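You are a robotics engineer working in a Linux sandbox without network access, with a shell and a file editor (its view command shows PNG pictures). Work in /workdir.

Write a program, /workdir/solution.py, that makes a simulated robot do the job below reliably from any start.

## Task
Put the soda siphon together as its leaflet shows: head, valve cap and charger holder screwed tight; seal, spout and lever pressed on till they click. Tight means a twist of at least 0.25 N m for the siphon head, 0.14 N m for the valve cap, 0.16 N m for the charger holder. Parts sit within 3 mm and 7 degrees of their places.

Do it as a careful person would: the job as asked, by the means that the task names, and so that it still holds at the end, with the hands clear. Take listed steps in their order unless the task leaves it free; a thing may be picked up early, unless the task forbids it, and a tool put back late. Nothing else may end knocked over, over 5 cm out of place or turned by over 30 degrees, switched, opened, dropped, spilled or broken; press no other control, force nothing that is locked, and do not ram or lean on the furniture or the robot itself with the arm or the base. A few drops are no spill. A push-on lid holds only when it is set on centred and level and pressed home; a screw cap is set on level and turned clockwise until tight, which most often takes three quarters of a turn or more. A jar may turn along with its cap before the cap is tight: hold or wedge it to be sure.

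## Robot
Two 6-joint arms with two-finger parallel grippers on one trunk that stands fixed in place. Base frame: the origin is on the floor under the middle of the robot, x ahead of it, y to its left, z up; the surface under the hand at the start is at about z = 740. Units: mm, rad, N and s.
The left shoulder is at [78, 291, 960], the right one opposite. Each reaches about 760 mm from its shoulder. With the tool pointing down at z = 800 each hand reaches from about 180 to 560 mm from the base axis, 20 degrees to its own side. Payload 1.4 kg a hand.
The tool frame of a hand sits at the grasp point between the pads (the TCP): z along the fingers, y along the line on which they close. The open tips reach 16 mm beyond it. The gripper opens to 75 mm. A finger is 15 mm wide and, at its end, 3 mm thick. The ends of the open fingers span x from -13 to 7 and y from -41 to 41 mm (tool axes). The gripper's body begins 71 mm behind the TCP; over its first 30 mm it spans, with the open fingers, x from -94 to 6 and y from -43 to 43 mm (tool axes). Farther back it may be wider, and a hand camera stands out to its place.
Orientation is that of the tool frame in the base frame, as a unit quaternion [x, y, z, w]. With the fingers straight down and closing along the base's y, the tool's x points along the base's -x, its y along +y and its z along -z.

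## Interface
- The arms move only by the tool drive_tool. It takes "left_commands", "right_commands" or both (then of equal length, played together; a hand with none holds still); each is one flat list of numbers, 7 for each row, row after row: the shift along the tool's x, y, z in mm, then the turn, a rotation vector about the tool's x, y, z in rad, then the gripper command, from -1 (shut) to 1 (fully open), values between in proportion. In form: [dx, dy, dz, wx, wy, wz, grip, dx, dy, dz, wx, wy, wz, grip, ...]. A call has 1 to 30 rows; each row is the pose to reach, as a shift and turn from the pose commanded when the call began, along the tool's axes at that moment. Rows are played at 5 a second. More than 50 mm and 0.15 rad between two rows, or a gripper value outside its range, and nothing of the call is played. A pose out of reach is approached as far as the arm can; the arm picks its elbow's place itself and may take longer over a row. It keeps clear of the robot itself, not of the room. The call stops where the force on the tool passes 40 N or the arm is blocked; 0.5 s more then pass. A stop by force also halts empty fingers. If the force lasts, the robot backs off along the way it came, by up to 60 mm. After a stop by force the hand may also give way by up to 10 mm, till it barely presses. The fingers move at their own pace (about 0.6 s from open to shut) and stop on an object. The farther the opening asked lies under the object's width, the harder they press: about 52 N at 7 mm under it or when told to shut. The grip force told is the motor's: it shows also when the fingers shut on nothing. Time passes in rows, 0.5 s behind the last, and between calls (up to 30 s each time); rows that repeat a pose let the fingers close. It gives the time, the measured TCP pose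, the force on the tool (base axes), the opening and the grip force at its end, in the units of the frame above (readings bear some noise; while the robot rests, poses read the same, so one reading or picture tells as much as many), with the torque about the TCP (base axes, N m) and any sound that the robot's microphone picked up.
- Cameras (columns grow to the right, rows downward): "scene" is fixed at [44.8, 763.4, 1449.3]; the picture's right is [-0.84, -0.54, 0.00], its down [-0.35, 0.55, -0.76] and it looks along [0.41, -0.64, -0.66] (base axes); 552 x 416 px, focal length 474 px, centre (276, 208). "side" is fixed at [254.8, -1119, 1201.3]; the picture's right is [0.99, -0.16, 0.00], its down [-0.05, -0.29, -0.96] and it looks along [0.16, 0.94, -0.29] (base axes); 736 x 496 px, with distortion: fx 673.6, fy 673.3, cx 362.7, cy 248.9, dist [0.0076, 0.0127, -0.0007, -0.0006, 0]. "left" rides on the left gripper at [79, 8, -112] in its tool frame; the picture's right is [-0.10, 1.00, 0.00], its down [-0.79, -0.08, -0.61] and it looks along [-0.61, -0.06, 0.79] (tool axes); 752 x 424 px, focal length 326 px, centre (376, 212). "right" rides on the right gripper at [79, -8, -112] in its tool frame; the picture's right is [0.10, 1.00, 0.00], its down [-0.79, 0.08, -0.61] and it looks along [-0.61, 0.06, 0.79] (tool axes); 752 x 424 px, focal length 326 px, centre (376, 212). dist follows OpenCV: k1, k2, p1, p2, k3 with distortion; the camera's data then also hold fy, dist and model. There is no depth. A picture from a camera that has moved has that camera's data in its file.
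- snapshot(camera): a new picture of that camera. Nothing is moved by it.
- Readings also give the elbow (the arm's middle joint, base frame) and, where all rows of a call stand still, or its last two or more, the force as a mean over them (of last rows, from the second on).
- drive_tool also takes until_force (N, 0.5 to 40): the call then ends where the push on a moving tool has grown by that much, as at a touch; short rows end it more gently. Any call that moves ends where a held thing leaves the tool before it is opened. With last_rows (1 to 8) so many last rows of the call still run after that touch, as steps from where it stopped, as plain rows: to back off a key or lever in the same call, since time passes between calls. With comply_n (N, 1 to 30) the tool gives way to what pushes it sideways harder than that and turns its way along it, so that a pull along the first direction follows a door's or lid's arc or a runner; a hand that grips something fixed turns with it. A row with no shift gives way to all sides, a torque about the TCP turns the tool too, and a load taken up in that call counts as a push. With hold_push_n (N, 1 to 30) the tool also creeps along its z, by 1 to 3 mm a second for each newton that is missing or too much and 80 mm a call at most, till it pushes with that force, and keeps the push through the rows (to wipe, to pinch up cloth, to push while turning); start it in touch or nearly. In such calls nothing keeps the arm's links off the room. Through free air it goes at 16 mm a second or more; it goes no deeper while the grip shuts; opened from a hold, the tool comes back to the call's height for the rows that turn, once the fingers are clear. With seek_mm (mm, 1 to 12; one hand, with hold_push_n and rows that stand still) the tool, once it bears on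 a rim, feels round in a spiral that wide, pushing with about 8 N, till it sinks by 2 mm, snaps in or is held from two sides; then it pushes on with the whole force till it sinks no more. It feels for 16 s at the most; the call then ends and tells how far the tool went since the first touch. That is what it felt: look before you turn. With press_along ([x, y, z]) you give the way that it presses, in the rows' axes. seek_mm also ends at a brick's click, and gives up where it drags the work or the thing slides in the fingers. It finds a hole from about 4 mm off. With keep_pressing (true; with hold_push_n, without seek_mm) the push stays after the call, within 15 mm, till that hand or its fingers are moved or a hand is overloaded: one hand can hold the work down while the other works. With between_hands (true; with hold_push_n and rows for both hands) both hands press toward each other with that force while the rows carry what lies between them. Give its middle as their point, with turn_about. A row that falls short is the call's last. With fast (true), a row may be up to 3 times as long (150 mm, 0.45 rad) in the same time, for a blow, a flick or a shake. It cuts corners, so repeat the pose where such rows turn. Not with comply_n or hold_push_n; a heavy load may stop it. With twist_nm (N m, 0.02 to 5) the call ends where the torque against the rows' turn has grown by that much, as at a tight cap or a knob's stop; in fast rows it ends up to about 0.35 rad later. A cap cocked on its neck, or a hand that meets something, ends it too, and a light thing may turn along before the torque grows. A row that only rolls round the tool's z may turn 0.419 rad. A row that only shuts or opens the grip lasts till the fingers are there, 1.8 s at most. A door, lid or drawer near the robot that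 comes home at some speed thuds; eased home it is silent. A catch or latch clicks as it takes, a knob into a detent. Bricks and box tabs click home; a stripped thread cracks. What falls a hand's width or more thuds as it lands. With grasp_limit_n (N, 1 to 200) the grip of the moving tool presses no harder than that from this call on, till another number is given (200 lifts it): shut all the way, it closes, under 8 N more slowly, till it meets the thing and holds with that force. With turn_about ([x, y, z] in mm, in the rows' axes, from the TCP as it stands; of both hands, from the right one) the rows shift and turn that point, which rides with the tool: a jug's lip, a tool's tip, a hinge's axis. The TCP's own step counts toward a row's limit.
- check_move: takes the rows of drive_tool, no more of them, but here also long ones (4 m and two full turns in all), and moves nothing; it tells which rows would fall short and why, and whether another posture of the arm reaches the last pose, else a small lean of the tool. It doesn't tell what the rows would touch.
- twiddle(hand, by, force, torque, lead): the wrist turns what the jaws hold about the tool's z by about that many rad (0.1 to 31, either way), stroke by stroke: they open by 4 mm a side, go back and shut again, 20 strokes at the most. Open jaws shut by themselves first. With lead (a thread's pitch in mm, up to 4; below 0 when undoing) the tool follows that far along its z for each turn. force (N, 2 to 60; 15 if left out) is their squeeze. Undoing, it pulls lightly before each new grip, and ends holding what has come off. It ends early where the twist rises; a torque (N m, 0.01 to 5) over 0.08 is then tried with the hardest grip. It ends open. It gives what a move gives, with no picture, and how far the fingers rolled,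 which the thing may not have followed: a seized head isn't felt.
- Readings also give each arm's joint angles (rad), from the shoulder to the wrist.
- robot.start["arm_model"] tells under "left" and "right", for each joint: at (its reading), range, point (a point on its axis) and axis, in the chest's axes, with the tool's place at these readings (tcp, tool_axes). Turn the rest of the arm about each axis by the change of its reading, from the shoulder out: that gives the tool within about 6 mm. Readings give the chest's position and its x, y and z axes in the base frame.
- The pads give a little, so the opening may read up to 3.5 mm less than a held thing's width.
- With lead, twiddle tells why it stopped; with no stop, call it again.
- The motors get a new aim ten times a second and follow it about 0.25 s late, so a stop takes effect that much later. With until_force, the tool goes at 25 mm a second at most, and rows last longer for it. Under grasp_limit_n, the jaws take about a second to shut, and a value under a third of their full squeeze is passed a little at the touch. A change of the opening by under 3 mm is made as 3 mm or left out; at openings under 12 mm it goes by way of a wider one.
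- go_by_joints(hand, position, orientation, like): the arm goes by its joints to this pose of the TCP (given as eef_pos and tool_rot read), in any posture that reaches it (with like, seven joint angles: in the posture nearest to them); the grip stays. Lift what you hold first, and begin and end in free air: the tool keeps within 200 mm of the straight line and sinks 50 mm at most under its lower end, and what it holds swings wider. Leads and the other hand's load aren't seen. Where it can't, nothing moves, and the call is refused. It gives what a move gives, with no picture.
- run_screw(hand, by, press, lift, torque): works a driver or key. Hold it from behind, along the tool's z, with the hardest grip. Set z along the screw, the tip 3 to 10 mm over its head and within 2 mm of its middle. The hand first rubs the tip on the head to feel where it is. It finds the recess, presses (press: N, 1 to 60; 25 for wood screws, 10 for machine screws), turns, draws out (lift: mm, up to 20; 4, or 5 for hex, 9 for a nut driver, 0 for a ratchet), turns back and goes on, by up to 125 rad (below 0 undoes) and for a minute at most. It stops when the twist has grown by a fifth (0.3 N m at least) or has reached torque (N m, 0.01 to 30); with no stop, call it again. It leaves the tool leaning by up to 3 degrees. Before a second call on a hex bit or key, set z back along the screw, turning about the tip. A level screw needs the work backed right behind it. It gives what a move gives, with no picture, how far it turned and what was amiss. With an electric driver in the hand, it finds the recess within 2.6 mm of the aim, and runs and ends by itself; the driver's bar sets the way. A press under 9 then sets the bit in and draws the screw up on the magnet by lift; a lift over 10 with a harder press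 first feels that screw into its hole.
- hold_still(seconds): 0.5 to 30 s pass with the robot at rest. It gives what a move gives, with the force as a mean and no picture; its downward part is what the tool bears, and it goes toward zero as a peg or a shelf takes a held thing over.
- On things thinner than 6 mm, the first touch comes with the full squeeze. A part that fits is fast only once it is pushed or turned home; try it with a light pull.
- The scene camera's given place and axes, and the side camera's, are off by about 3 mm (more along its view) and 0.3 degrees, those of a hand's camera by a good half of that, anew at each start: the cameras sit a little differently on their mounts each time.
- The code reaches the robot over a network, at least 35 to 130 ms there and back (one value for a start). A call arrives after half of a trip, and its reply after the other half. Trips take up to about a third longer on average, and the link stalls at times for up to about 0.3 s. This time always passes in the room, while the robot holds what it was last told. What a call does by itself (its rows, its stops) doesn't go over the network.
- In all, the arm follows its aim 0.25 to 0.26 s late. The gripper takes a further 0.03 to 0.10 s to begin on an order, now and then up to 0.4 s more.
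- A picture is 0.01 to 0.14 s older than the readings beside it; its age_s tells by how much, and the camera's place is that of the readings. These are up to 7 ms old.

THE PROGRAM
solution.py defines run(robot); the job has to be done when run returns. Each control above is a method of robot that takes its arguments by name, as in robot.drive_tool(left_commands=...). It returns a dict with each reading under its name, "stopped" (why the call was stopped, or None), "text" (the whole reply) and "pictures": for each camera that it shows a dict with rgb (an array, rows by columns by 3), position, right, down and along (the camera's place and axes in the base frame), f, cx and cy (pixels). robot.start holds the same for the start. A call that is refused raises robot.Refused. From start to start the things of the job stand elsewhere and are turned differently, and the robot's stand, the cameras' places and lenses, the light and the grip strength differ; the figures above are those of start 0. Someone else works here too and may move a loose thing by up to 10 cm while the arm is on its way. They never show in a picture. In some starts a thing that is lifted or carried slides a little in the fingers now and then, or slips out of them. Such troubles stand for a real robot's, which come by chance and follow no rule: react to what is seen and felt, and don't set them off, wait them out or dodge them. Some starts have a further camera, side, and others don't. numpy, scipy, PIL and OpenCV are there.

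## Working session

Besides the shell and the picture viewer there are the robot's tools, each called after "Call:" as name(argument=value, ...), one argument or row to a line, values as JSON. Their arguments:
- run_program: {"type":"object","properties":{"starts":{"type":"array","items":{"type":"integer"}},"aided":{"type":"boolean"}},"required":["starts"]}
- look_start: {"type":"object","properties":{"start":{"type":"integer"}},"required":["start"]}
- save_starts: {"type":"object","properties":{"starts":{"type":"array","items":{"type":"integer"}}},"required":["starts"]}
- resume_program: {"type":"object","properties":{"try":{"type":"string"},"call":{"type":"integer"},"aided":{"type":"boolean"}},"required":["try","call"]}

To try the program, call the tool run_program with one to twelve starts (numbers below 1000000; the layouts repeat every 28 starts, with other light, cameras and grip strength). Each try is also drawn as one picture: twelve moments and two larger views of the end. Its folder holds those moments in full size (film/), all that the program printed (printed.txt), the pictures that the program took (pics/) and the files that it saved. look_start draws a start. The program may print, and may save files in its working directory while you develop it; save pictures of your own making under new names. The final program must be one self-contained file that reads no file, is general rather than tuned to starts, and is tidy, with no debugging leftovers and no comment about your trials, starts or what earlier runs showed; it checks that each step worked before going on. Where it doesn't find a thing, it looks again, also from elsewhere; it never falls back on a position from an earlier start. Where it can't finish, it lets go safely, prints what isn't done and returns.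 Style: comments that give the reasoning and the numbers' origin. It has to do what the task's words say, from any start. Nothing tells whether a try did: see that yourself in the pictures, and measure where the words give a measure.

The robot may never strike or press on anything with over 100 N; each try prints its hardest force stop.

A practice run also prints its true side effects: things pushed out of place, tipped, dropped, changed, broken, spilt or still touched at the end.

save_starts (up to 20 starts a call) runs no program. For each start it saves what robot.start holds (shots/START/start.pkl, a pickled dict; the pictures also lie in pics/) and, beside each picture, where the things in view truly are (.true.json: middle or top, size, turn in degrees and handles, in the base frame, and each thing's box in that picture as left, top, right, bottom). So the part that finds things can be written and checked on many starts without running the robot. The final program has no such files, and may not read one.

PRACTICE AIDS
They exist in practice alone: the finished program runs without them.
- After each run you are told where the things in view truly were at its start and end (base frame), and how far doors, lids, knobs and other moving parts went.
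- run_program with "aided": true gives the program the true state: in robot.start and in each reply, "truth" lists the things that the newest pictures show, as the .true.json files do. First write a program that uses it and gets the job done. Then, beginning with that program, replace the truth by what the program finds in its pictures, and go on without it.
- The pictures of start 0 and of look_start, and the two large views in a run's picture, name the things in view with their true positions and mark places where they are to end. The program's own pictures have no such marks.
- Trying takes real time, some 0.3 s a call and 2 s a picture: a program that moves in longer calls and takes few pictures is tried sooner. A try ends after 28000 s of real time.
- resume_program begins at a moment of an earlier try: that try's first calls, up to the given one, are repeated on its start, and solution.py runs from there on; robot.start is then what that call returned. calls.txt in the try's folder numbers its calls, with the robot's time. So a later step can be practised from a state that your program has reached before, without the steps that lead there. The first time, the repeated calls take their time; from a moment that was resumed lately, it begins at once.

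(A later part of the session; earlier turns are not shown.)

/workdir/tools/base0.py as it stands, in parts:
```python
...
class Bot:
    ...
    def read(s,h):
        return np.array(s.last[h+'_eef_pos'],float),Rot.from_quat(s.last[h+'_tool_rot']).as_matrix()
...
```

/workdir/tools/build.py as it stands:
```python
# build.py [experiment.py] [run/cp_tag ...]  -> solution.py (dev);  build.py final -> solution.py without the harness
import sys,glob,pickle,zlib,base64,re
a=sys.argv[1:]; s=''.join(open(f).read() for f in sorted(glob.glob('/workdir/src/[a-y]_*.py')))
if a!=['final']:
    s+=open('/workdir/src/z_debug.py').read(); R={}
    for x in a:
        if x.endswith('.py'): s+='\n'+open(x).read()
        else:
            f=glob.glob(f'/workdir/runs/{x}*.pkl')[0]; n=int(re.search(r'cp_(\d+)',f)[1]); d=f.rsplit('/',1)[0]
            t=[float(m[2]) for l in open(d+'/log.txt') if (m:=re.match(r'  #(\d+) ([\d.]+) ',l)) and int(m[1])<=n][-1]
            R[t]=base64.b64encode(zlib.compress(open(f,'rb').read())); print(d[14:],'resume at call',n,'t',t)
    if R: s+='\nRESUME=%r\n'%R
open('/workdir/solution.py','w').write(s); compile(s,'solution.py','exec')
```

```bash
cd /workdir; cat src/d_belief.py src/f_sight.py
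```

```text
# ---------------------------------------------------------------------------
# What is known: one Kalman filter over the errors of both arms and the poses of all things
# ---------------------------------------------------------------------------

def sigmas(mm, degrees):
    """Six standard deviations of a twist, from one or three each for shift and turn."""
    return np.r_[np.broadcast_to(mm, 3), np.radians(np.broadcast_to(degrees, 3))]


# What error_terms leaves unexplained: about a millimetre, alike in postures within half a radian.
DRIFT, DRIFT_SPAN = sigmas(0.9, 0.2), 0.8


class Belief:
    """A tree of frames. Each hangs on a parent (None is the table) and has six error states, a twist in itself.

    Every picture ties a camera to the things it shows, so the arms' errors are learnt as the job goes
    on, and the pose of a held part against its seat ends up far better known than either alone.
    """

    def __init__(self):
        self.parent, self.local, self.index = {}, {}, {}
        self.read, self.q, self.terms, self.errors = {}, {}, {}, {}
        self.P = np.zeros((0, 0))
        for hand in SIDE:
            count = error_terms(hand, JOINT_LOW).shape[1]
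            self.errors[hand] = np.zeros(count)
            self.errors[hand][SAG_TERMS] = 2
            self.reserve(hand + " arm", np.eye(count))
            self.add(hand, hand + " arm", pose(), np.diag(DRIFT ** 2))
            self.add(hand + " eye", hand, camera_mount(hand), np.diag(sigmas(1.7, 0.2) ** 2))

    def reserve(self, name, spread):
        if name not in self.index:
            self.index[name] = slice(len(self.P), len(self.P) + len(spread))
            self.P = np.pad(self.P, (0, len(spread)))
        own = self.index[name]
        self.P[own, :] = self.P[:, own] = 0
        self.P[own, own] = spread

    def add(self, name, parent, local, spread):
        self.parent[name], self.local[name] = parent, local
        self.reserve(name, spread)

    @contextlib.contextmanager
    def supposing(self, name, T):
        """Has a thing stand at another pose for a while, to reckon with."""
        start, self.local[name] = self.local[name], inv(self.pose(self.parent[name])) @ T
        try:
            yield
        finally:
            self.local[name] = start

    def things(self):
        return [name for name in self.parent if name in SHAPES]

    def root(self, name):
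        """The hand that carries a thing, or the lowest thing of its stack."""
        while name not in SIDE and self.parent[name]:
            name = self.parent[name]
        return name

    def note(self, hand, T, q):
        """Takes in a reading of an arm."""
        if hand in self.q:
            keep, own = math.exp(-np.linalg.norm(q - self.q[hand]) / DRIFT_SPAN), self.index[hand]
            self.local[hand] = blend(pose(), self.local[hand], keep)
            self.P[own, :] *= keep
            self.P[:, own] *= keep
            self.P[own, own] += np.diag(DRIFT ** 2) * (1 - keep ** 2)
        self.read[hand], self.q[hand], self.terms[hand] = T, q, error_terms(hand, q)

    def corrected(self, hand, T, terms):
        shift_, turn_ = np.split(terms @ self.errors[hand], 2)
        return nudge(T, np.r_[shift_ + np.cross(turn_, T[:3, 3]), turn_])

    def reading_for(self, hand, goal):
        """What the arm will read when its tool truly is at the goal."""
        T = goal
        for _ in range(3):
            true = self.corrected(hand, T, error_terms(hand, joints(hand, T))) @ self.local[hand]
            T = nudge(T, gap(true, goal))
        return T

    def posture(self, hand, T):
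        """Nearly the joint angles for one true pose or many: only the two largest kinds of error are allowed for."""
        errors = self.errors[hand]
        return joints(hand, pose(-errors[6:9] * SHOULDER_ERROR[:3]) @ T) - errors[:6] * OFFSETS

    def pose(self, name):
        if name is None:
            return pose()
        if name.endswith(" arm"):
            hand = name.split()[0]
            return self.corrected(hand, self.read[hand], self.terms[hand])
        return self.pose(self.parent[name]) @ self.local[name]

    def jacobian(self, name):
        """From the error states to the frame's twist about the base origin."""
        J = np.zeros((6, len(self.P)))
        while name and not name.endswith(" arm"):
            J[:, self.index[name]] = adjoint(self.pose(name))
            name = self.parent[name]
        if name:
            J[:, self.index[name]] = self.terms[name.split()[0]]
        return J

    def relative(self, name, other, frame=None):
        """From the error states to a frame's twist against another, told in the given frame or its own."""
        return adjoint(inv(self.pose(name) if frame is None else frame)) @ (self.jacobian(name) - self.jacobian(other))

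    def spread(self, name, other, frame=None):
        H = self.relative(name, other, frame)
        return H @ self.P @ H.T

    def learn(self, H, information, pull):
        """Takes in a measurement of H times the errors, given as its information matrix and vector."""
        PH = self.P @ H.T
        gain = PH @ np.linalg.inv(np.eye(len(H)) + information @ H @ PH)
        self.P -= gain @ information @ PH.T
        self.P = (self.P + self.P.T) / 2
        change = gain @ pull
        for name in self.parent:
            self.local[name] = moved(self.local[name], change[self.index[name]])
        for hand in SIDE:
            self.errors[hand] += change[self.index[hand + " arm"]]

    def loosen(self, name, noise, frame=None):
        """Admits that a frame may have moved, by six sigmas told in the given frame or its own."""
        A = np.eye(6) if frame is None else adjoint(inv(self.pose(name)) @ frame)
        self.P[self.index[name], self.index[name]] += A @ np.diag(noise ** 2) @ A.T

    def hang(self, name, parent, T, frame, kept, noise):
        """Hangs a thing on a new parent at pose T. Its errors along the kept axes of a frame stay, the others end."""
        rows = adjoint(inv(T) @ frame) @ np.diag(kept) @ self.relative(name, parent, frame)
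        own, across = self.index[name], rows @ self.P
        itself = across @ rows.T
        self.P[own, :], self.P[:, own] = across, across.T
        self.P[own, own] = itself
        self.parent[name], self.local[name] = parent, inv(self.pose(parent)) @ T
        self.loosen(name, noise, frame)


# ---------------------------------------------------------------------------
# Finding things on the table and following them
# ---------------------------------------------------------------------------

# The colour that leads to each thing (None: any small patch of edges). Things are sought in this order,
# the unmistakable ones first, so that they are accounted for when the plain ones are sought.
CUES = {"head": GREEN, "collar": BLUE, "gasket": RED, "block": WOOD, "riser": YELLOW, "holder": GREEN,
        "bottle": None, "seal": ORANGE, "cap": BLACK, "lever": BLACK, "piston": BRASS, "sleeve": None,
        "charger": SLATE, "spout": None, "spring": None}
PLAIN = {"bottle", "sleeve", "charger", "spout", "spring"}
CELL = 10
PLACES = np.mgrid[150:801:CELL, -600:601:CELL].transpose(1, 2, 0)  # a grid over the table


def level_frame(name, T):
    """The base's axes at a thing's middle."""
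    return pose(apply(T, SHAPES[name].middle))


def resting_spread(name, T, mm, degrees):
    """The spread of a thing that may have slid and turned on the table."""
    flat = abs(T[2, 2]) > 0.99
    A = adjoint(inv(T) @ level_frame(name, T))
    return A @ np.diag(sigmas((mm, mm, 0.05 if flat else 0.25), (*[0.05 if flat else 0.5] * 2, degrees)) ** 2) @ A.T


class Sight(Belief):
    def __init__(self):
        super().__init__()
        self.opening = dict.fromkeys(SIDE, OPEN)
        self.whites = {hand: [] for hand in SIDE}
        self.strayed = set(CUES)  # things that haven't been found yet, or weren't where they should be
        self.support = {}  # how well the pictures bore out each find
        # For each of the places: how far it is from the table's edge, and whether nothing unknown lies on it.
        self.inland, self.vacant = np.full(PLACES.shape[:2], 99, np.float32), None

    def placed(self):
        return [name for name in self.things() if self.root(name) not in self.strayed and name not in self.strayed]

    def bodies(self, *but):
        return ([(SHAPES[name], self.pose(name)) for name in self.placed() if name not in but]
                + [body for hand in SIDE if hand not in but for body in gripper(hand, self.pose(hand), self.opening[hand])])

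    def state(self):
        return {hand: (self.read[hand], self.q[hand], self.opening[hand]) for hand in SIDE}

    def restore(self, state):
        for hand, (T, q, self.opening[hand]) in state.items():
            self.note(hand, T, q)

    def develop(self, hand, data):
        """A picture with the state of the arms it was taken in."""
        picture = Picture(data, self.pose(hand + " eye"))
        picture.hand, picture.state = hand, self.state()
        uv = np.mgrid[4:picture.size[0]:12, 4:picture.size[1]:12].reshape(2, -1).T
        # The table is the bright, nearly grey surface within reach.
        rgb, far = picture.smooth[uv[:, 1], uv[:, 0]], np.linalg.norm(picture.on_plane(uv, TABLE)[:, :2], axis=1)
        grey = rgb[(far < 720) & (rgb.min(axis=1) > 0.7 * rgb.max(axis=1)) & (rgb.max(axis=1) > 100)]
        if len(grey) > 150 or not self.whites[hand]:
            self.whites[hand].append(np.median(grey if len(grey) else rgb, axis=0))
        picture.balance(np.median(self.whites[hand], axis=0))
        return picture

    def recall(self, picture):
        """Goes back to the moment of a picture; gives the name of its camera."""
        self.restore(picture.state)
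        picture.T = self.pose(picture.hand + " eye")
        return picture.hand + " eye"

    def see_fingers(self, picture):
        """Learns how the camera sits on its hand."""
        for side in (-1, 1):
            eye, hand = self.recall(picture), picture.hand
            T = self.pose(hand) @ shift(y=side * self.opening[hand] / 2)
            H = self.relative(hand, eye, T)
            fit = Fit(picture, FINGERTIPS[side], T, H @ self.P @ H.T, [])
            if fit.edges > 0.6:
                self.learn(H, fit.information / 4, fit.pull / 4)

    def unsettle(self, name, share=1.0):
        """Admits that a thing may have moved a little: slid or swung between the pads, or slid on the table."""
        root = self.root(name)
        if root in SIDE:
            self.loosen(name, share * sigmas((1, 0.15, 1), (0.8, 2, 0.8)), self.pose(root) @ shift(z=10))
        else:
            self.loosen(root, share * sigmas((1, 1, 0), (0, 0, 1)), level_frame(root, self.pose(root)))

    def match(self, picture, name, slack=0.0):
        """Fits a thing to a picture, with so many mm more doubt than is known of."""
        T, H = self.pose(name), self.relative(name, self.recall(picture))
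        A = adjoint(pose(SHAPES[name].middle))
        spread = H @ self.P @ H.T + A @ np.diag(sigmas(slack, slack / 3) ** 2) @ A.T
        fit = Fit(picture, SHAPES[name], T, spread, self.bodies(name))
        fit.visible = fit.outline.shown > 0.25 or len(fit.outline) >= 30
        # In the hand's shadow a colour may be lost, and the edges alone have to convince.
        coloured = fit.colour > 0.2 or not fit.tinted or name in PLAIN
        fit.good = fit.edges > (0.5 if coloured else 0.68) and fit.visible and fit.off @ fit.off < 30
        return fit, H

    def see(self, picture, wanted, others=True):
        """Learns from the things in a picture. Tells of each in view whether it was where it should be.

        Plain things are easily mistaken, so they count only if they are wanted; those get a wider search too.
        """
        seen = {}
        for name in [name for name in CUES if name in self.placed() and (name in wanted or (others and name not in PLAIN))]:
            fit, H = self.match(picture, name)
            if name in wanted and fit.edges < 0.75 and fit.visible:
                wide, _ = self.match(picture, name, 4.0)
                if wide.good and wide.edges > fit.edges + 0.1:
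                    self.loosen(picture.hand, sigmas(3, 0.5))
                    self.unsettle(name, 3)
                    fit, H = self.match(picture, name)
            if fit.good and (name in wanted or self.parent[name] or fit.outline.shown > 0.5):
                self.learn(H, fit.information, fit.pull)
                seen[name] = True
            elif fit.outline.shown > 0.6 and len(fit.outline) >= 16:
                seen[name] = False
        return seen

    def unexplained(self, picture, mask, name, margin=0):
        """A mask at half size, less what lies out of reach, on other things or within a margin of them."""
        v, u = np.nonzero(mask[::2, ::2])
        x, y, _ = picture.on_plane(2 * np.c_[u, v], TABLE + 10).T
        # A tall thing at the end of the arms' reach hides the table some way beyond.
        u, v = (a[(x > 130) & (np.hypot(x - 60, np.abs(y) - 300) < 830) & (np.abs(y) < 720)] for a in (u, v))
        free = np.isinf(cast(self.bodies(name), picture.eye, picture.rays(2 * np.c_[u, v]))[0])
        masks = np.zeros((2, *mask[::2, ::2].shape), np.uint8)
        masks[free.astype(int), v, u] = 1
        return masks[1] & ~cv2.dilate(masks[0], np.ones((2 * margin + 1,) * 2))

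    def patches(self, picture, name):
        """The places of patches of a thing's colour and size on bare table, each with how far off it may be."""
        shape, cue, leads = SHAPES[name], CUES[name], []
        if name == "bottle":  # it mirrors the room, but is large enough to be tried everywhere
            places = PLACES[8::5, ::5].reshape(-1, 2)
            return [(at, 15) for at in places[picture.inside(picture.project(np.insert(places, 2, TABLE + 90, axis=1)))]]
        mask = self.unexplained(picture, picture.colours[cue] if cue else picture.steep, name)
        _, _, boxes, middles = cv2.connectedComponentsWithStats(cv2.dilate(mask, np.ones((2, 2), np.uint8)))
        for (left, top, width, height, area), uv in zip(boxes[1:], 2 * middles[1:] - 1):
            around = picture.bare[max(2 * top - 8, 0):2 * (top + height) + 6, max(2 * left - 8, 0):2 * (left + width) + 6]
            rim = np.r_[around[0], around[-1], around[:, 0], around[:, -1]].mean()
            at = picture.on_plane(uv[None], TABLE + min(shape.middle[2], 15))[0]
            across = 2 * math.hypot(width, height) * np.linalg.norm(at - picture.eye) / picture.focus
            if area >= 7 and rim > 0.3 and 0.6 * shape.radius < across < 4.5 * shape.radius + 10:
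                leads.append((at[:2], 0.35 * shape.radius + 2))
        return leads

    def on_table(self, points, margin):
        return sample(self.inland, ((points[None, :, :2] - PLACES[0, 0]) / CELL)[..., ::-1])[0] > margin

    def clutter(self, picture, name):
        """Like patches, but the 15 places on the table that have the most edges which nothing accounts for."""
        sharp = picture.steep & (cv2.morphologyEx(picture.smooth[..., 1], cv2.MORPH_GRADIENT, np.ones((3, 3))) > 12)
        v, u = np.nonzero(self.unexplained(picture, sharp, name, 3))
        size = np.clip(SHAPES[name].radius, 15, 40)
        points = picture.on_plane(2 * np.c_[np.r_[u, 0], np.r_[v, 0]], TABLE + 5)
        cells, counts = np.unique(np.round(points[self.on_table(points, 15), :2] / size), axis=0, return_counts=True)
        return [(size * at, 0.45 * size) for at in cells[np.argsort(-counts)[:min(np.sum(counts > 4), 15)]]]

    def guesses(self, picture, name, leads):
        """The poses of a thing that one picture suggests."""
        self.recall(picture)
        shape, others = SHAPES[name], self.bodies(name)
        starts = [(9, self.pose(name), 5)] if self.parent.get(name, name) is None else []  # it may not have moved
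        for (at, doubt), tilt in itertools.product(leads(picture, name), RESTS[name]):
            tried = []
            for degrees in [0] if name in ROUND and tilt % 180 == 0 else range(0, 360, 10 if shape.radius > 60 else 20):
                T = resting(name, tilt, *at, degrees)
                outline = Outline(picture, shape, T, others if shape.radius > 90 else [])
                if len(outline) >= 8 and outline.shown > 0.4:
                    reach = int(2 * doubt * picture.focus / np.linalg.norm(T[:3, 3] - picture.eye))
                    tried.append((sum(agreement(picture, outline, outline.uv, min(reach, 70))).max(), T, doubt))
            starts += sorted(tried, key=lambda entry: -entry[0])[:2 if tilt == RESTS[name][0] else 1]
        fits = [Fit(picture, shape, T, resting_spread(name, T, doubt, 7), others)
                for score, T, doubt in sorted(starts, key=lambda entry: -entry[0])[:20] if score > 0.2]
        fits = [fit for fit in fits if fit.outline.shown > 0.4]
        return [fit.T for fit in sorted(fits, key=lambda fit: -self.evidence(name, fit))[:2] if self.evidence(name, fit) > 0]

    def evidence(self, name, fit):
        """How much a fit speaks for (above zero) or against a thing being there.

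        A true fit finds 65 to 95 % of its edges, one on print or on another thing 50 to 65 %. It also has its
        colour and bare table beside it, though less surely: black and metal shine, and things stand close.
        """
        if len(fit.outline) < 8:
            return 0.0
        crowded = 0 if name == "bottle" else max(0.55 - fit.apart(), 0)
        tint = np.interp(fit.colour, (0, 0.25, 0.45, 1), (-0.4, -0.1, 0, 0.2)) if fit.tinted else 0
        return max(fit.edges - 0.55 - crowded / 2 + tint, -0.25) * fit.outline.shown

    def find(self, pictures, names=CUES, near=None):
        """Seeks strayed things in some pictures, or just near a spot in them, and keeps each one's best guess."""
        now = self.state()
        for name in [name for name in names if name in self.strayed and name not in self.parent.values()]:
            self.support[name], found, first = self.likeliest(name, pictures, near)
            if found is not None:
                self.add(name, None, found, resting_spread(name, found, 12, 4))
                self.strayed.remove(name)
                for picture in sorted(pictures, key=lambda picture: picture is not first):
                    self.see(picture, [name], False)
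        self.restore(now)

    def likeliest(self, name, pictures, near):
        """The evidence for the best guess at a thing's pose, that guess or None, and the picture it came from."""
        best, found, first = 0.1, None, None
        taken = cKDTree(np.vstack([apply(T, shape.skin) for shape, T in self.bodies()]))
        for leads, source in itertools.product((self.patches, self.clutter), pictures):
            if best > (1 if leads == self.patches else 0.4):
                break
            for T in self.guesses(source, name, leads):
                middle = apply(T, SHAPES[name].middle)
                if ((found is not None and np.abs(gap(T, found) / sigmas(3, 5)).max() < 1)
                        or (near is not None and math.dist(near[:2], middle[:2]) > 140)
                        or taken.query(middle)[0] < 8 or not self.on_table(middle[None], 0)):
                    continue
                spread, total = resting_spread(name, T, 3, 3) + self.spread(self.recall(source), None, T), 0
                for picture in pictures:
                    doubt = spread + self.spread(self.recall(picture), None, T)
                    total += self.evidence(name, Fit(picture, SHAPES[name], T, doubt, self.bodies()))
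                # A part is nearly always in its usual rest.
                total *= 1 if abs(T[2, 2] - math.cos(math.radians(RESTS[name][0]))) < 0.3 else 0.75
                if total > best:
                    best, found, first = total, T, source
        return best, found, first

    def find_siphon(self, pictures):
        """Finds the bottle with the parts on it up to 10 cm from its last place, turned any way: roughly, then closely."""
        now, last, found = self.state(), self.pose("bottle"), []
        parts = [name for name in self.things() if self.root(name) == "bottle"]
        siphon = Assembly([(SHAPES[name], inv(last) @ self.pose(name)) for name in parts])
        for T in [last, *(pose(aside) @ last for aside in 75 * spins(60)[:, :3, 0])]:
            for step, doubt in ((45, 25), (15, 6)):
                fits = np.array([[Fit(picture, siphon, start, self.spread(self.recall(picture), None, start)
                                      + resting_spread("bottle", start, doubt, 6), self.bodies()) for picture in pictures]
                                 for start in T @ spins(step if "head" in parts else 360)])
                scores = np.array([[fit.edges * fit.colour * fit.outline.shown for fit in row] for row in fits])
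                best = scores.sum(axis=1).argmax()
                T = fits[best, scores[best].argmax()].T
                T = resting("bottle", 0, *T[:2, 3], heading(T[:3, 0]))
            found.append((scores[best].max(), T))
            if found[-1][0] > 0.25:
                break
        score, T = max(found, key=lambda entry: entry[0])
        if score > 0.15:
            self.add("bottle", None, T, resting_spread("bottle", T, 5, 4))
            self.strayed.remove("bottle")
            for picture in pictures:
                self.see(picture, {"bottle", "head"} & set(parts))
        self.restore(now)

    def find_swing(self, name, pictures):
        """Finds which way a part points that is loose on its pin. A mere fit would be content with its socket."""
        start, swings, scores = self.local[name], np.arange(-48, 49, 6), []
        self.loosen(name, sigmas(0.1, (1.5, 1.5, 3)))
        for degrees in swings:
            self.local[name] = start @ turn("z", degrees)
            fits = [self.match(picture, name)[0] for picture in pictures]
            # Seen from the side, all swings look much alike, and their scores differ by 15 edge points by chance.
            scores.append(sum((fit.edges - 0.55) * len(fit.outline) for fit in fits) - 15 * (degrees != 0) - abs(degrees) / 8)
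        self.local[name] = start @ turn("z", swings[np.argmax(scores)])

    def find_spring(self, pictures):
        """Whether the spring shows in its tower, or on the tower's rim.

        Seen from above, the empty bore and the rim are black or brassy, with next to no blue in them. The coils
        are grey, and fill 40 % or more of the bore.
        """
        shares = []
        for radii, height in (((3.5, 4.5, 5.3), 61.3), ((8, 9, 10), 62)):
            points, grey = apply(self.pose("head"), np.vstack([r * spins(10)[:, :3, 0] for r in radii]) + height * UP), []
            for picture in pictures:
                self.recall(picture)
                uv, rays = picture.project(points), unit(points - picture.eye)
                free = cast(self.bodies("spring"), picture.eye, rays)[0] > np.linalg.norm(points - picture.eye, axis=1) - 1.5
                red, _, blue = (sample(picture.smooth, uv[None])[0] / picture.white).T
                grey.extend(((blue > 0.08) & (blue > 0.45 * red))[free & picture.inside(uv) & (rays[:, 2] < -0.42)])
            shares.append(sum(grey) / max(len(grey), 30))
        self.add("spring", "head", shift(z=62), np.diag(sigmas(1, 1) ** 2))
        fit = max((self.match(picture, "spring", 3)[0] for picture in pictures), key=lambda fit: fit.edges * fit.good)
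        on_rim = fit.good and fit.edges > 0.68 and not shares[0] > 0.25 > shares[1]
        self.local["spring"] = inv(self.pose("head")) @ fit.T if on_rim else shift(z=47.5)
        return on_rim or shares[0] > 0.25

    def find_leaflet(self, pictures):
        """Stands the leaflet where the pictures agree best on the print that it bears."""
        now, inks, best = self.state(), [], -np.inf
        for picture in pictures:
            self.recall(picture)
            uv = np.mgrid[0:picture.size[1]:4, 0:picture.size[0]:4][::-1]
            depth, _ = cast(self.bodies("leaflet"), picture.eye, picture.rays(uv.reshape(2, -1).T))
            hidden = cv2.dilate(np.uint8(np.isfinite(depth)).reshape(uv.shape[1:]), np.ones((5, 5)))
            hidden[[0, -1]] = hidden[:, [0, -1]] = 1  # what lies outside a picture has no vote
            fine, broad = (cv2.GaussianBlur(picture.smooth[..., 1], (0, 0), blur)[::4, ::4] for blur in (3, 8))
            inks.append(np.clip(20 * (broad - fine) / (broad + 30), -1, 1) * (hidden == 0))
        self.restore(now)
        # Each slanting plane is tried as a long strip, in which the sheet is the best run of 28 columns.
        up, along = np.mgrid[0:1:20j, -720:721:15]
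        for degrees, far in itertools.product(range(-60, 61, 2), range(450, 900, 8)):
            points = apply(turn("z", degrees), np.dstack([far + 134 * up, along, TABLE + 265 * up]))
            ink = np.array([sample(image, picture.project(points) / 4) for picture, image in zip(pictures, inks)])
            pairs = (ink.sum(axis=0) ** 2 - (ink ** 2).sum(axis=0)) / np.maximum(np.count_nonzero(ink, axis=0), 1)
            votes = np.convolve(pairs.sum(axis=0), np.ones(28), "same") * (np.abs(points[0, :, 1]) < 500)
            if votes.max() > best:
                best, T = votes.max(), turn("z", degrees) @ shift(far, along[0, votes.argmax()] - 7, TABLE)
        self.add("leaflet", None, T, np.zeros((6, 6)))

    def find_table(self, pictures):
        """Takes the table for the hull of the largest pale patch. The floor is red, but for its thin joints."""
        now, votes = self.state(), np.zeros(PLACES.shape[:2])
        for picture in pictures:
            self.recall(picture)
            uv = picture.project(np.insert(PLACES, 2, TABLE, axis=2))
            free = np.isinf(cast(self.bodies(), picture.eye, picture.rays(uv.reshape(-1, 2)))[0]).reshape(votes.shape)
            votes += (free & picture.inside(uv)) * (sample(picture.pale.astype(np.float32), uv) - 0.5)
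        self.restore(now)
        pale, other = (cv2.morphologyEx(np.uint8(mask), cv2.MORPH_OPEN, np.ones((3, 3))) for mask in (votes > 0, votes < 0))
        _, labels, sizes, _ = cv2.connectedComponentsWithStats(pale)
        hull = cv2.convexHull(cv2.findNonZero(np.uint8(labels == 1 + sizes[1:, -1].argmax())))
        table = cv2.fillConvexPoly(np.zeros_like(pale), hull, 1)
        self.inland, self.vacant = CELL * (cv2.distanceTransform(table, cv2.DIST_L2, 5) - 0.5), table > other
```

```bash
cd /workdir; sleep 100; cat /tmp/dry3.txt; cat src/z_debug.py; cat tools/full.py
```

```text
   route right ['carry', 'watch', 'view', 'view'] [-0.5  -0.04  1.65  1.29  1.58  0.03] [ 1.33 -0.04  2.46 -0.25  2.54 -1.85] clear 50.0 18.4 out 275.0 278.0 [ 300. -430. 1030.] [ 296.4   -14.51 1014.66]
3 bot l1.5/30>[300. -80.] | col l2.4/20 | sle l2.5/20 | ris l2.9/70 | gas l7.6/40 | hea l2.9/20 | pis l3.2/50 | spr r3.7/20 | cap r2.4/20 | spo l3.9/100 | spo l3.7/90 | sea r4.0/20 | cha l1.0/30 | hol r5.2/130 | hol l1.5/90 | turn330 | lev r4.9/60 | lev r4.3/90 cpu 105 robot 1620 calls 1035


# ======================= development harness (not part of the final program) =======================
import pickle, time, base64, zlib, traceback
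from PIL import Image
np.set_printoptions(precision=2, suppress=True, linewidth=220)
TRUE = {'bottle':'siphon bottle','collar':'neck collar','sleeve':'level sleeve','riser':'riser tube','gasket':'neck gasket','head':'siphon head','piston':'valve piston','spring':'valve spring','cap':'valve cap','spout':'siphon spout','seal':'inlet seal','charger':'gas charger','holder':'charger holder','lever':'siphon lever'}
LOG = open('log.txt', 'w', buffering=1) if 'OFFLINE' not in globals() else None
CALLS = LOG and open('calls.pkl', 'wb')
def log(*a):
    if LOG: print(*a, file=LOG)

class Spy:
    def __init__(s, robot, n=0): s.r, s.n, s.start, s.Refused, s.truth = robot, n, robot.start, robot.Refused, {}
    def __getattr__(s, k):
        f = getattr(s.r, k)
        def call(**kw):
            s.n += 1; r = f(**kw)
            if r.get('time_s', 0) > 3900: raise SystemError('time cap')
            for t in r.get('truth') or []: s.truth[t['name']] = t
            if k != 'snapshot' and 'time_s' in r:
                h = kw.get('hand') or ('left' if 'left_commands' in kw else 'right'); c = kw.get(h + '_commands', [])
                pickle.dump((s.n, k, kw, {a: b for a, b in r.items() if a not in ('pictures', 'truth')}), CALLS); CALLS.flush()
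                extra = [l for l in r['text'].split('\n') if l and not l.startswith(('left_', 'right_', 'time_s', 'chest', 'left joints allow', 'right joints allow'))]
                log(f"  #{s.n} {r['time_s']:.1f} {k[:5]} {h[0]} n{len(c)//7}", np.array(c[-7:]), {a: b for a, b in kw.items() if 'commands' not in a} or '', '->', r[h + '_eef_pos'], 'F', r[h + '_ft_force'], 'M', r[h + '_ft_torque'], 'w', r[h + '_gripper_width'], r[h + '_gripper_force'], extra or '')
            return r
        return call

_see = Sight.see
def see(self, picture, names, others=True):
    before = {n: (self.pose(n), self.spread(n, self.recall(picture))) for n in self.things()}; T0 = picture.T
    seen = _see(self, picture, names, others)
    if LOG and others:
        n = getattr(picture, 'n', self.robot.n); self.recall(picture); im = cv2.resize(picture.rgb, None, fx=2, fy=2, interpolation=cv2.INTER_CUBIC)
        for name in self.things():
            o = Outline(picture, SHAPES[name], self.pose(name), self.bodies(name))
            for u in o.uv * 2 + 0.5: cv2.circle(im, (int(u[0] * 16), int(u[1] * 16)), 8, {True: (0, 255, 0), False: (255, 0, 255), None: (0, 200, 255)}[seen.get(name)], -1, cv2.LINE_AA, 4)
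        Image.fromarray(picture.rgb).save(f'r{n:04d}.png'); Image.fromarray(im[::-1, ::-1]).save(f'o{n:04d}.jpg', quality=85)
        held = [m for m in self.things() if self.parent[m] in SIDE]
        log(f'  #{n} look {picture.hand[0]}', 'seen', ' '.join(m.upper() if m in names else m[:3] for m in seen if seen[m]), '| MISSED' * (not all(seen.values())), *[m.upper() if m in names else m[:3] for m in seen if not seen[m]],
            *[f'| {m} rel {offs(self, m)} sd {np.sqrt(np.diag(self.spread(m, SEATS[m].parent))) * (1, 1, 1, 57, 57, 57)}' for m in held if m in SEATS])
        pickle.dump((picture.hand, picture.T, {m: self.pose(m) for m in self.things()}, {h: (self.pose(h), self.opening[h]) for h in SIDE}, seen, T0, before, np.median(self.whites[picture.hand], axis=0)), open(f'o{n:04d}.pkl', 'wb'))
    return seen
Sight.see = see
_snap = Arms.snap
def snap(self, hand):
    p = _snap(self, hand); p.n = self.robot.n; return p
Arms.snap = snap

def offs(self, m):
    D = inv(pose(self.seat(m)[:3, 3])) @ self.pose(m)
    return np.r_[D[:3, 3], np.degrees(D[:2, 2])]

def tr(self, *names):
    return {n: (t['centre'], t['foot_top_z'], t['tilt'], t['yaw']) for n in names if (t := self.robot.truth.get(TRUE[n]))}

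def checkpoint(self, tag):
    d = {k: v for k, v in self.__dict__.items() if k not in ('robot', 'last', 'album', 'latest', 'chance')}
    d['held'] = {h: g and g.__dict__ for h, g in self.held.items()}
    pickle.dump((self.robot.n, d), open(f'cp_{tag}.pkl', 'wb')); log('CHECKPOINT', tag, self.robot.n)

def start(robot, cls):
    if 'RESUME' in globals():
        n, d = pickle.loads(zlib.decompress(base64.b64decode(RESUME[min(RESUME, key=lambda t: abs(t - robot.start['time_s']))]))); self = cls(Spy(robot, n)); self.__dict__.update(d); self.take(robot.start)
        self.held = {h: g and Hold(**g) for h, g in self.held.items()}
        return self
    return cls(Spy(robot))

def brief(f):
    def run(robot):
        try: f(robot)
        except Exception as e:
            log(traceback.format_exc()); print('EXC', repr(e), [f'{x.name}:{x.lineno}' for x in traceback.extract_tb(e.__traceback__)][-4:])
    return run

_lower = Fitter.lower
def lower(self, name, goal, aside):
    o = offs(self, name); ok = _lower(self, name, goal, aside); log('PECK', name, ok, 'aim', np.array(aside)[:2], 'from', o, 'to', offs(self, name)); return ok
Fitter.lower = lower

def traced(cls, name, tag=False):
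    f = getattr(cls, name)
    def g(self, *a, **k):
        if tag and LOG: checkpoint(self, f'{self.robot.n}_{name}_{a[0] if a else ""}')
        log('>>', name, *[x for x in a if isinstance(x, (str, int, float, np.integer))]); t = time.time()
        try: r = f(self, *a, **k)
        except Trouble as e: log('!!', name, e); raise
        if name in ('tighten', 'push', 'sits'): log('<<', name, r, self.clicked)
        if name in ('release', 'screw', 'press'): log('<<', name, a[0], offs(self, a[0]).round(1), 'yaw', round(heading((inv(self.seat(a[0])) @ self.pose(a[0]))[:3, 0]), 1), tr(self, a[0], 'head'))
        return r
    setattr(cls, name, g)
for _n in 'watch survey inspect seek pick set_down carry sits turn_siphon tighten straighten push orient back_off recover release'.split(): traced(Job, _n)
for _n in 'mount insert screw press move_bottle'.split(): traced(Job, _n, True)
_run = run
@brief
def run(robot):
    global Job
    J = Job; job = start(robot, J); Job = lambda robot: job
    try: _run(robot)
    finally: Job = J; print('time', job.last['time_s'], 'calls', job.robot.n)
```

```bash
cd /workdir; rm -rf /tmp/src_bak9; cp -r src /tmp/src_bak9; python tools/build.py tools/full.py; wc -l solution.py; python -c "import ast;ast.parse(open('solution.py').read())"; df -h . | tail -1; du -sh runs
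```

```text
2617 solution.py
/dev/vda        252G   12G   70G  15% /
9.9G	runs
```

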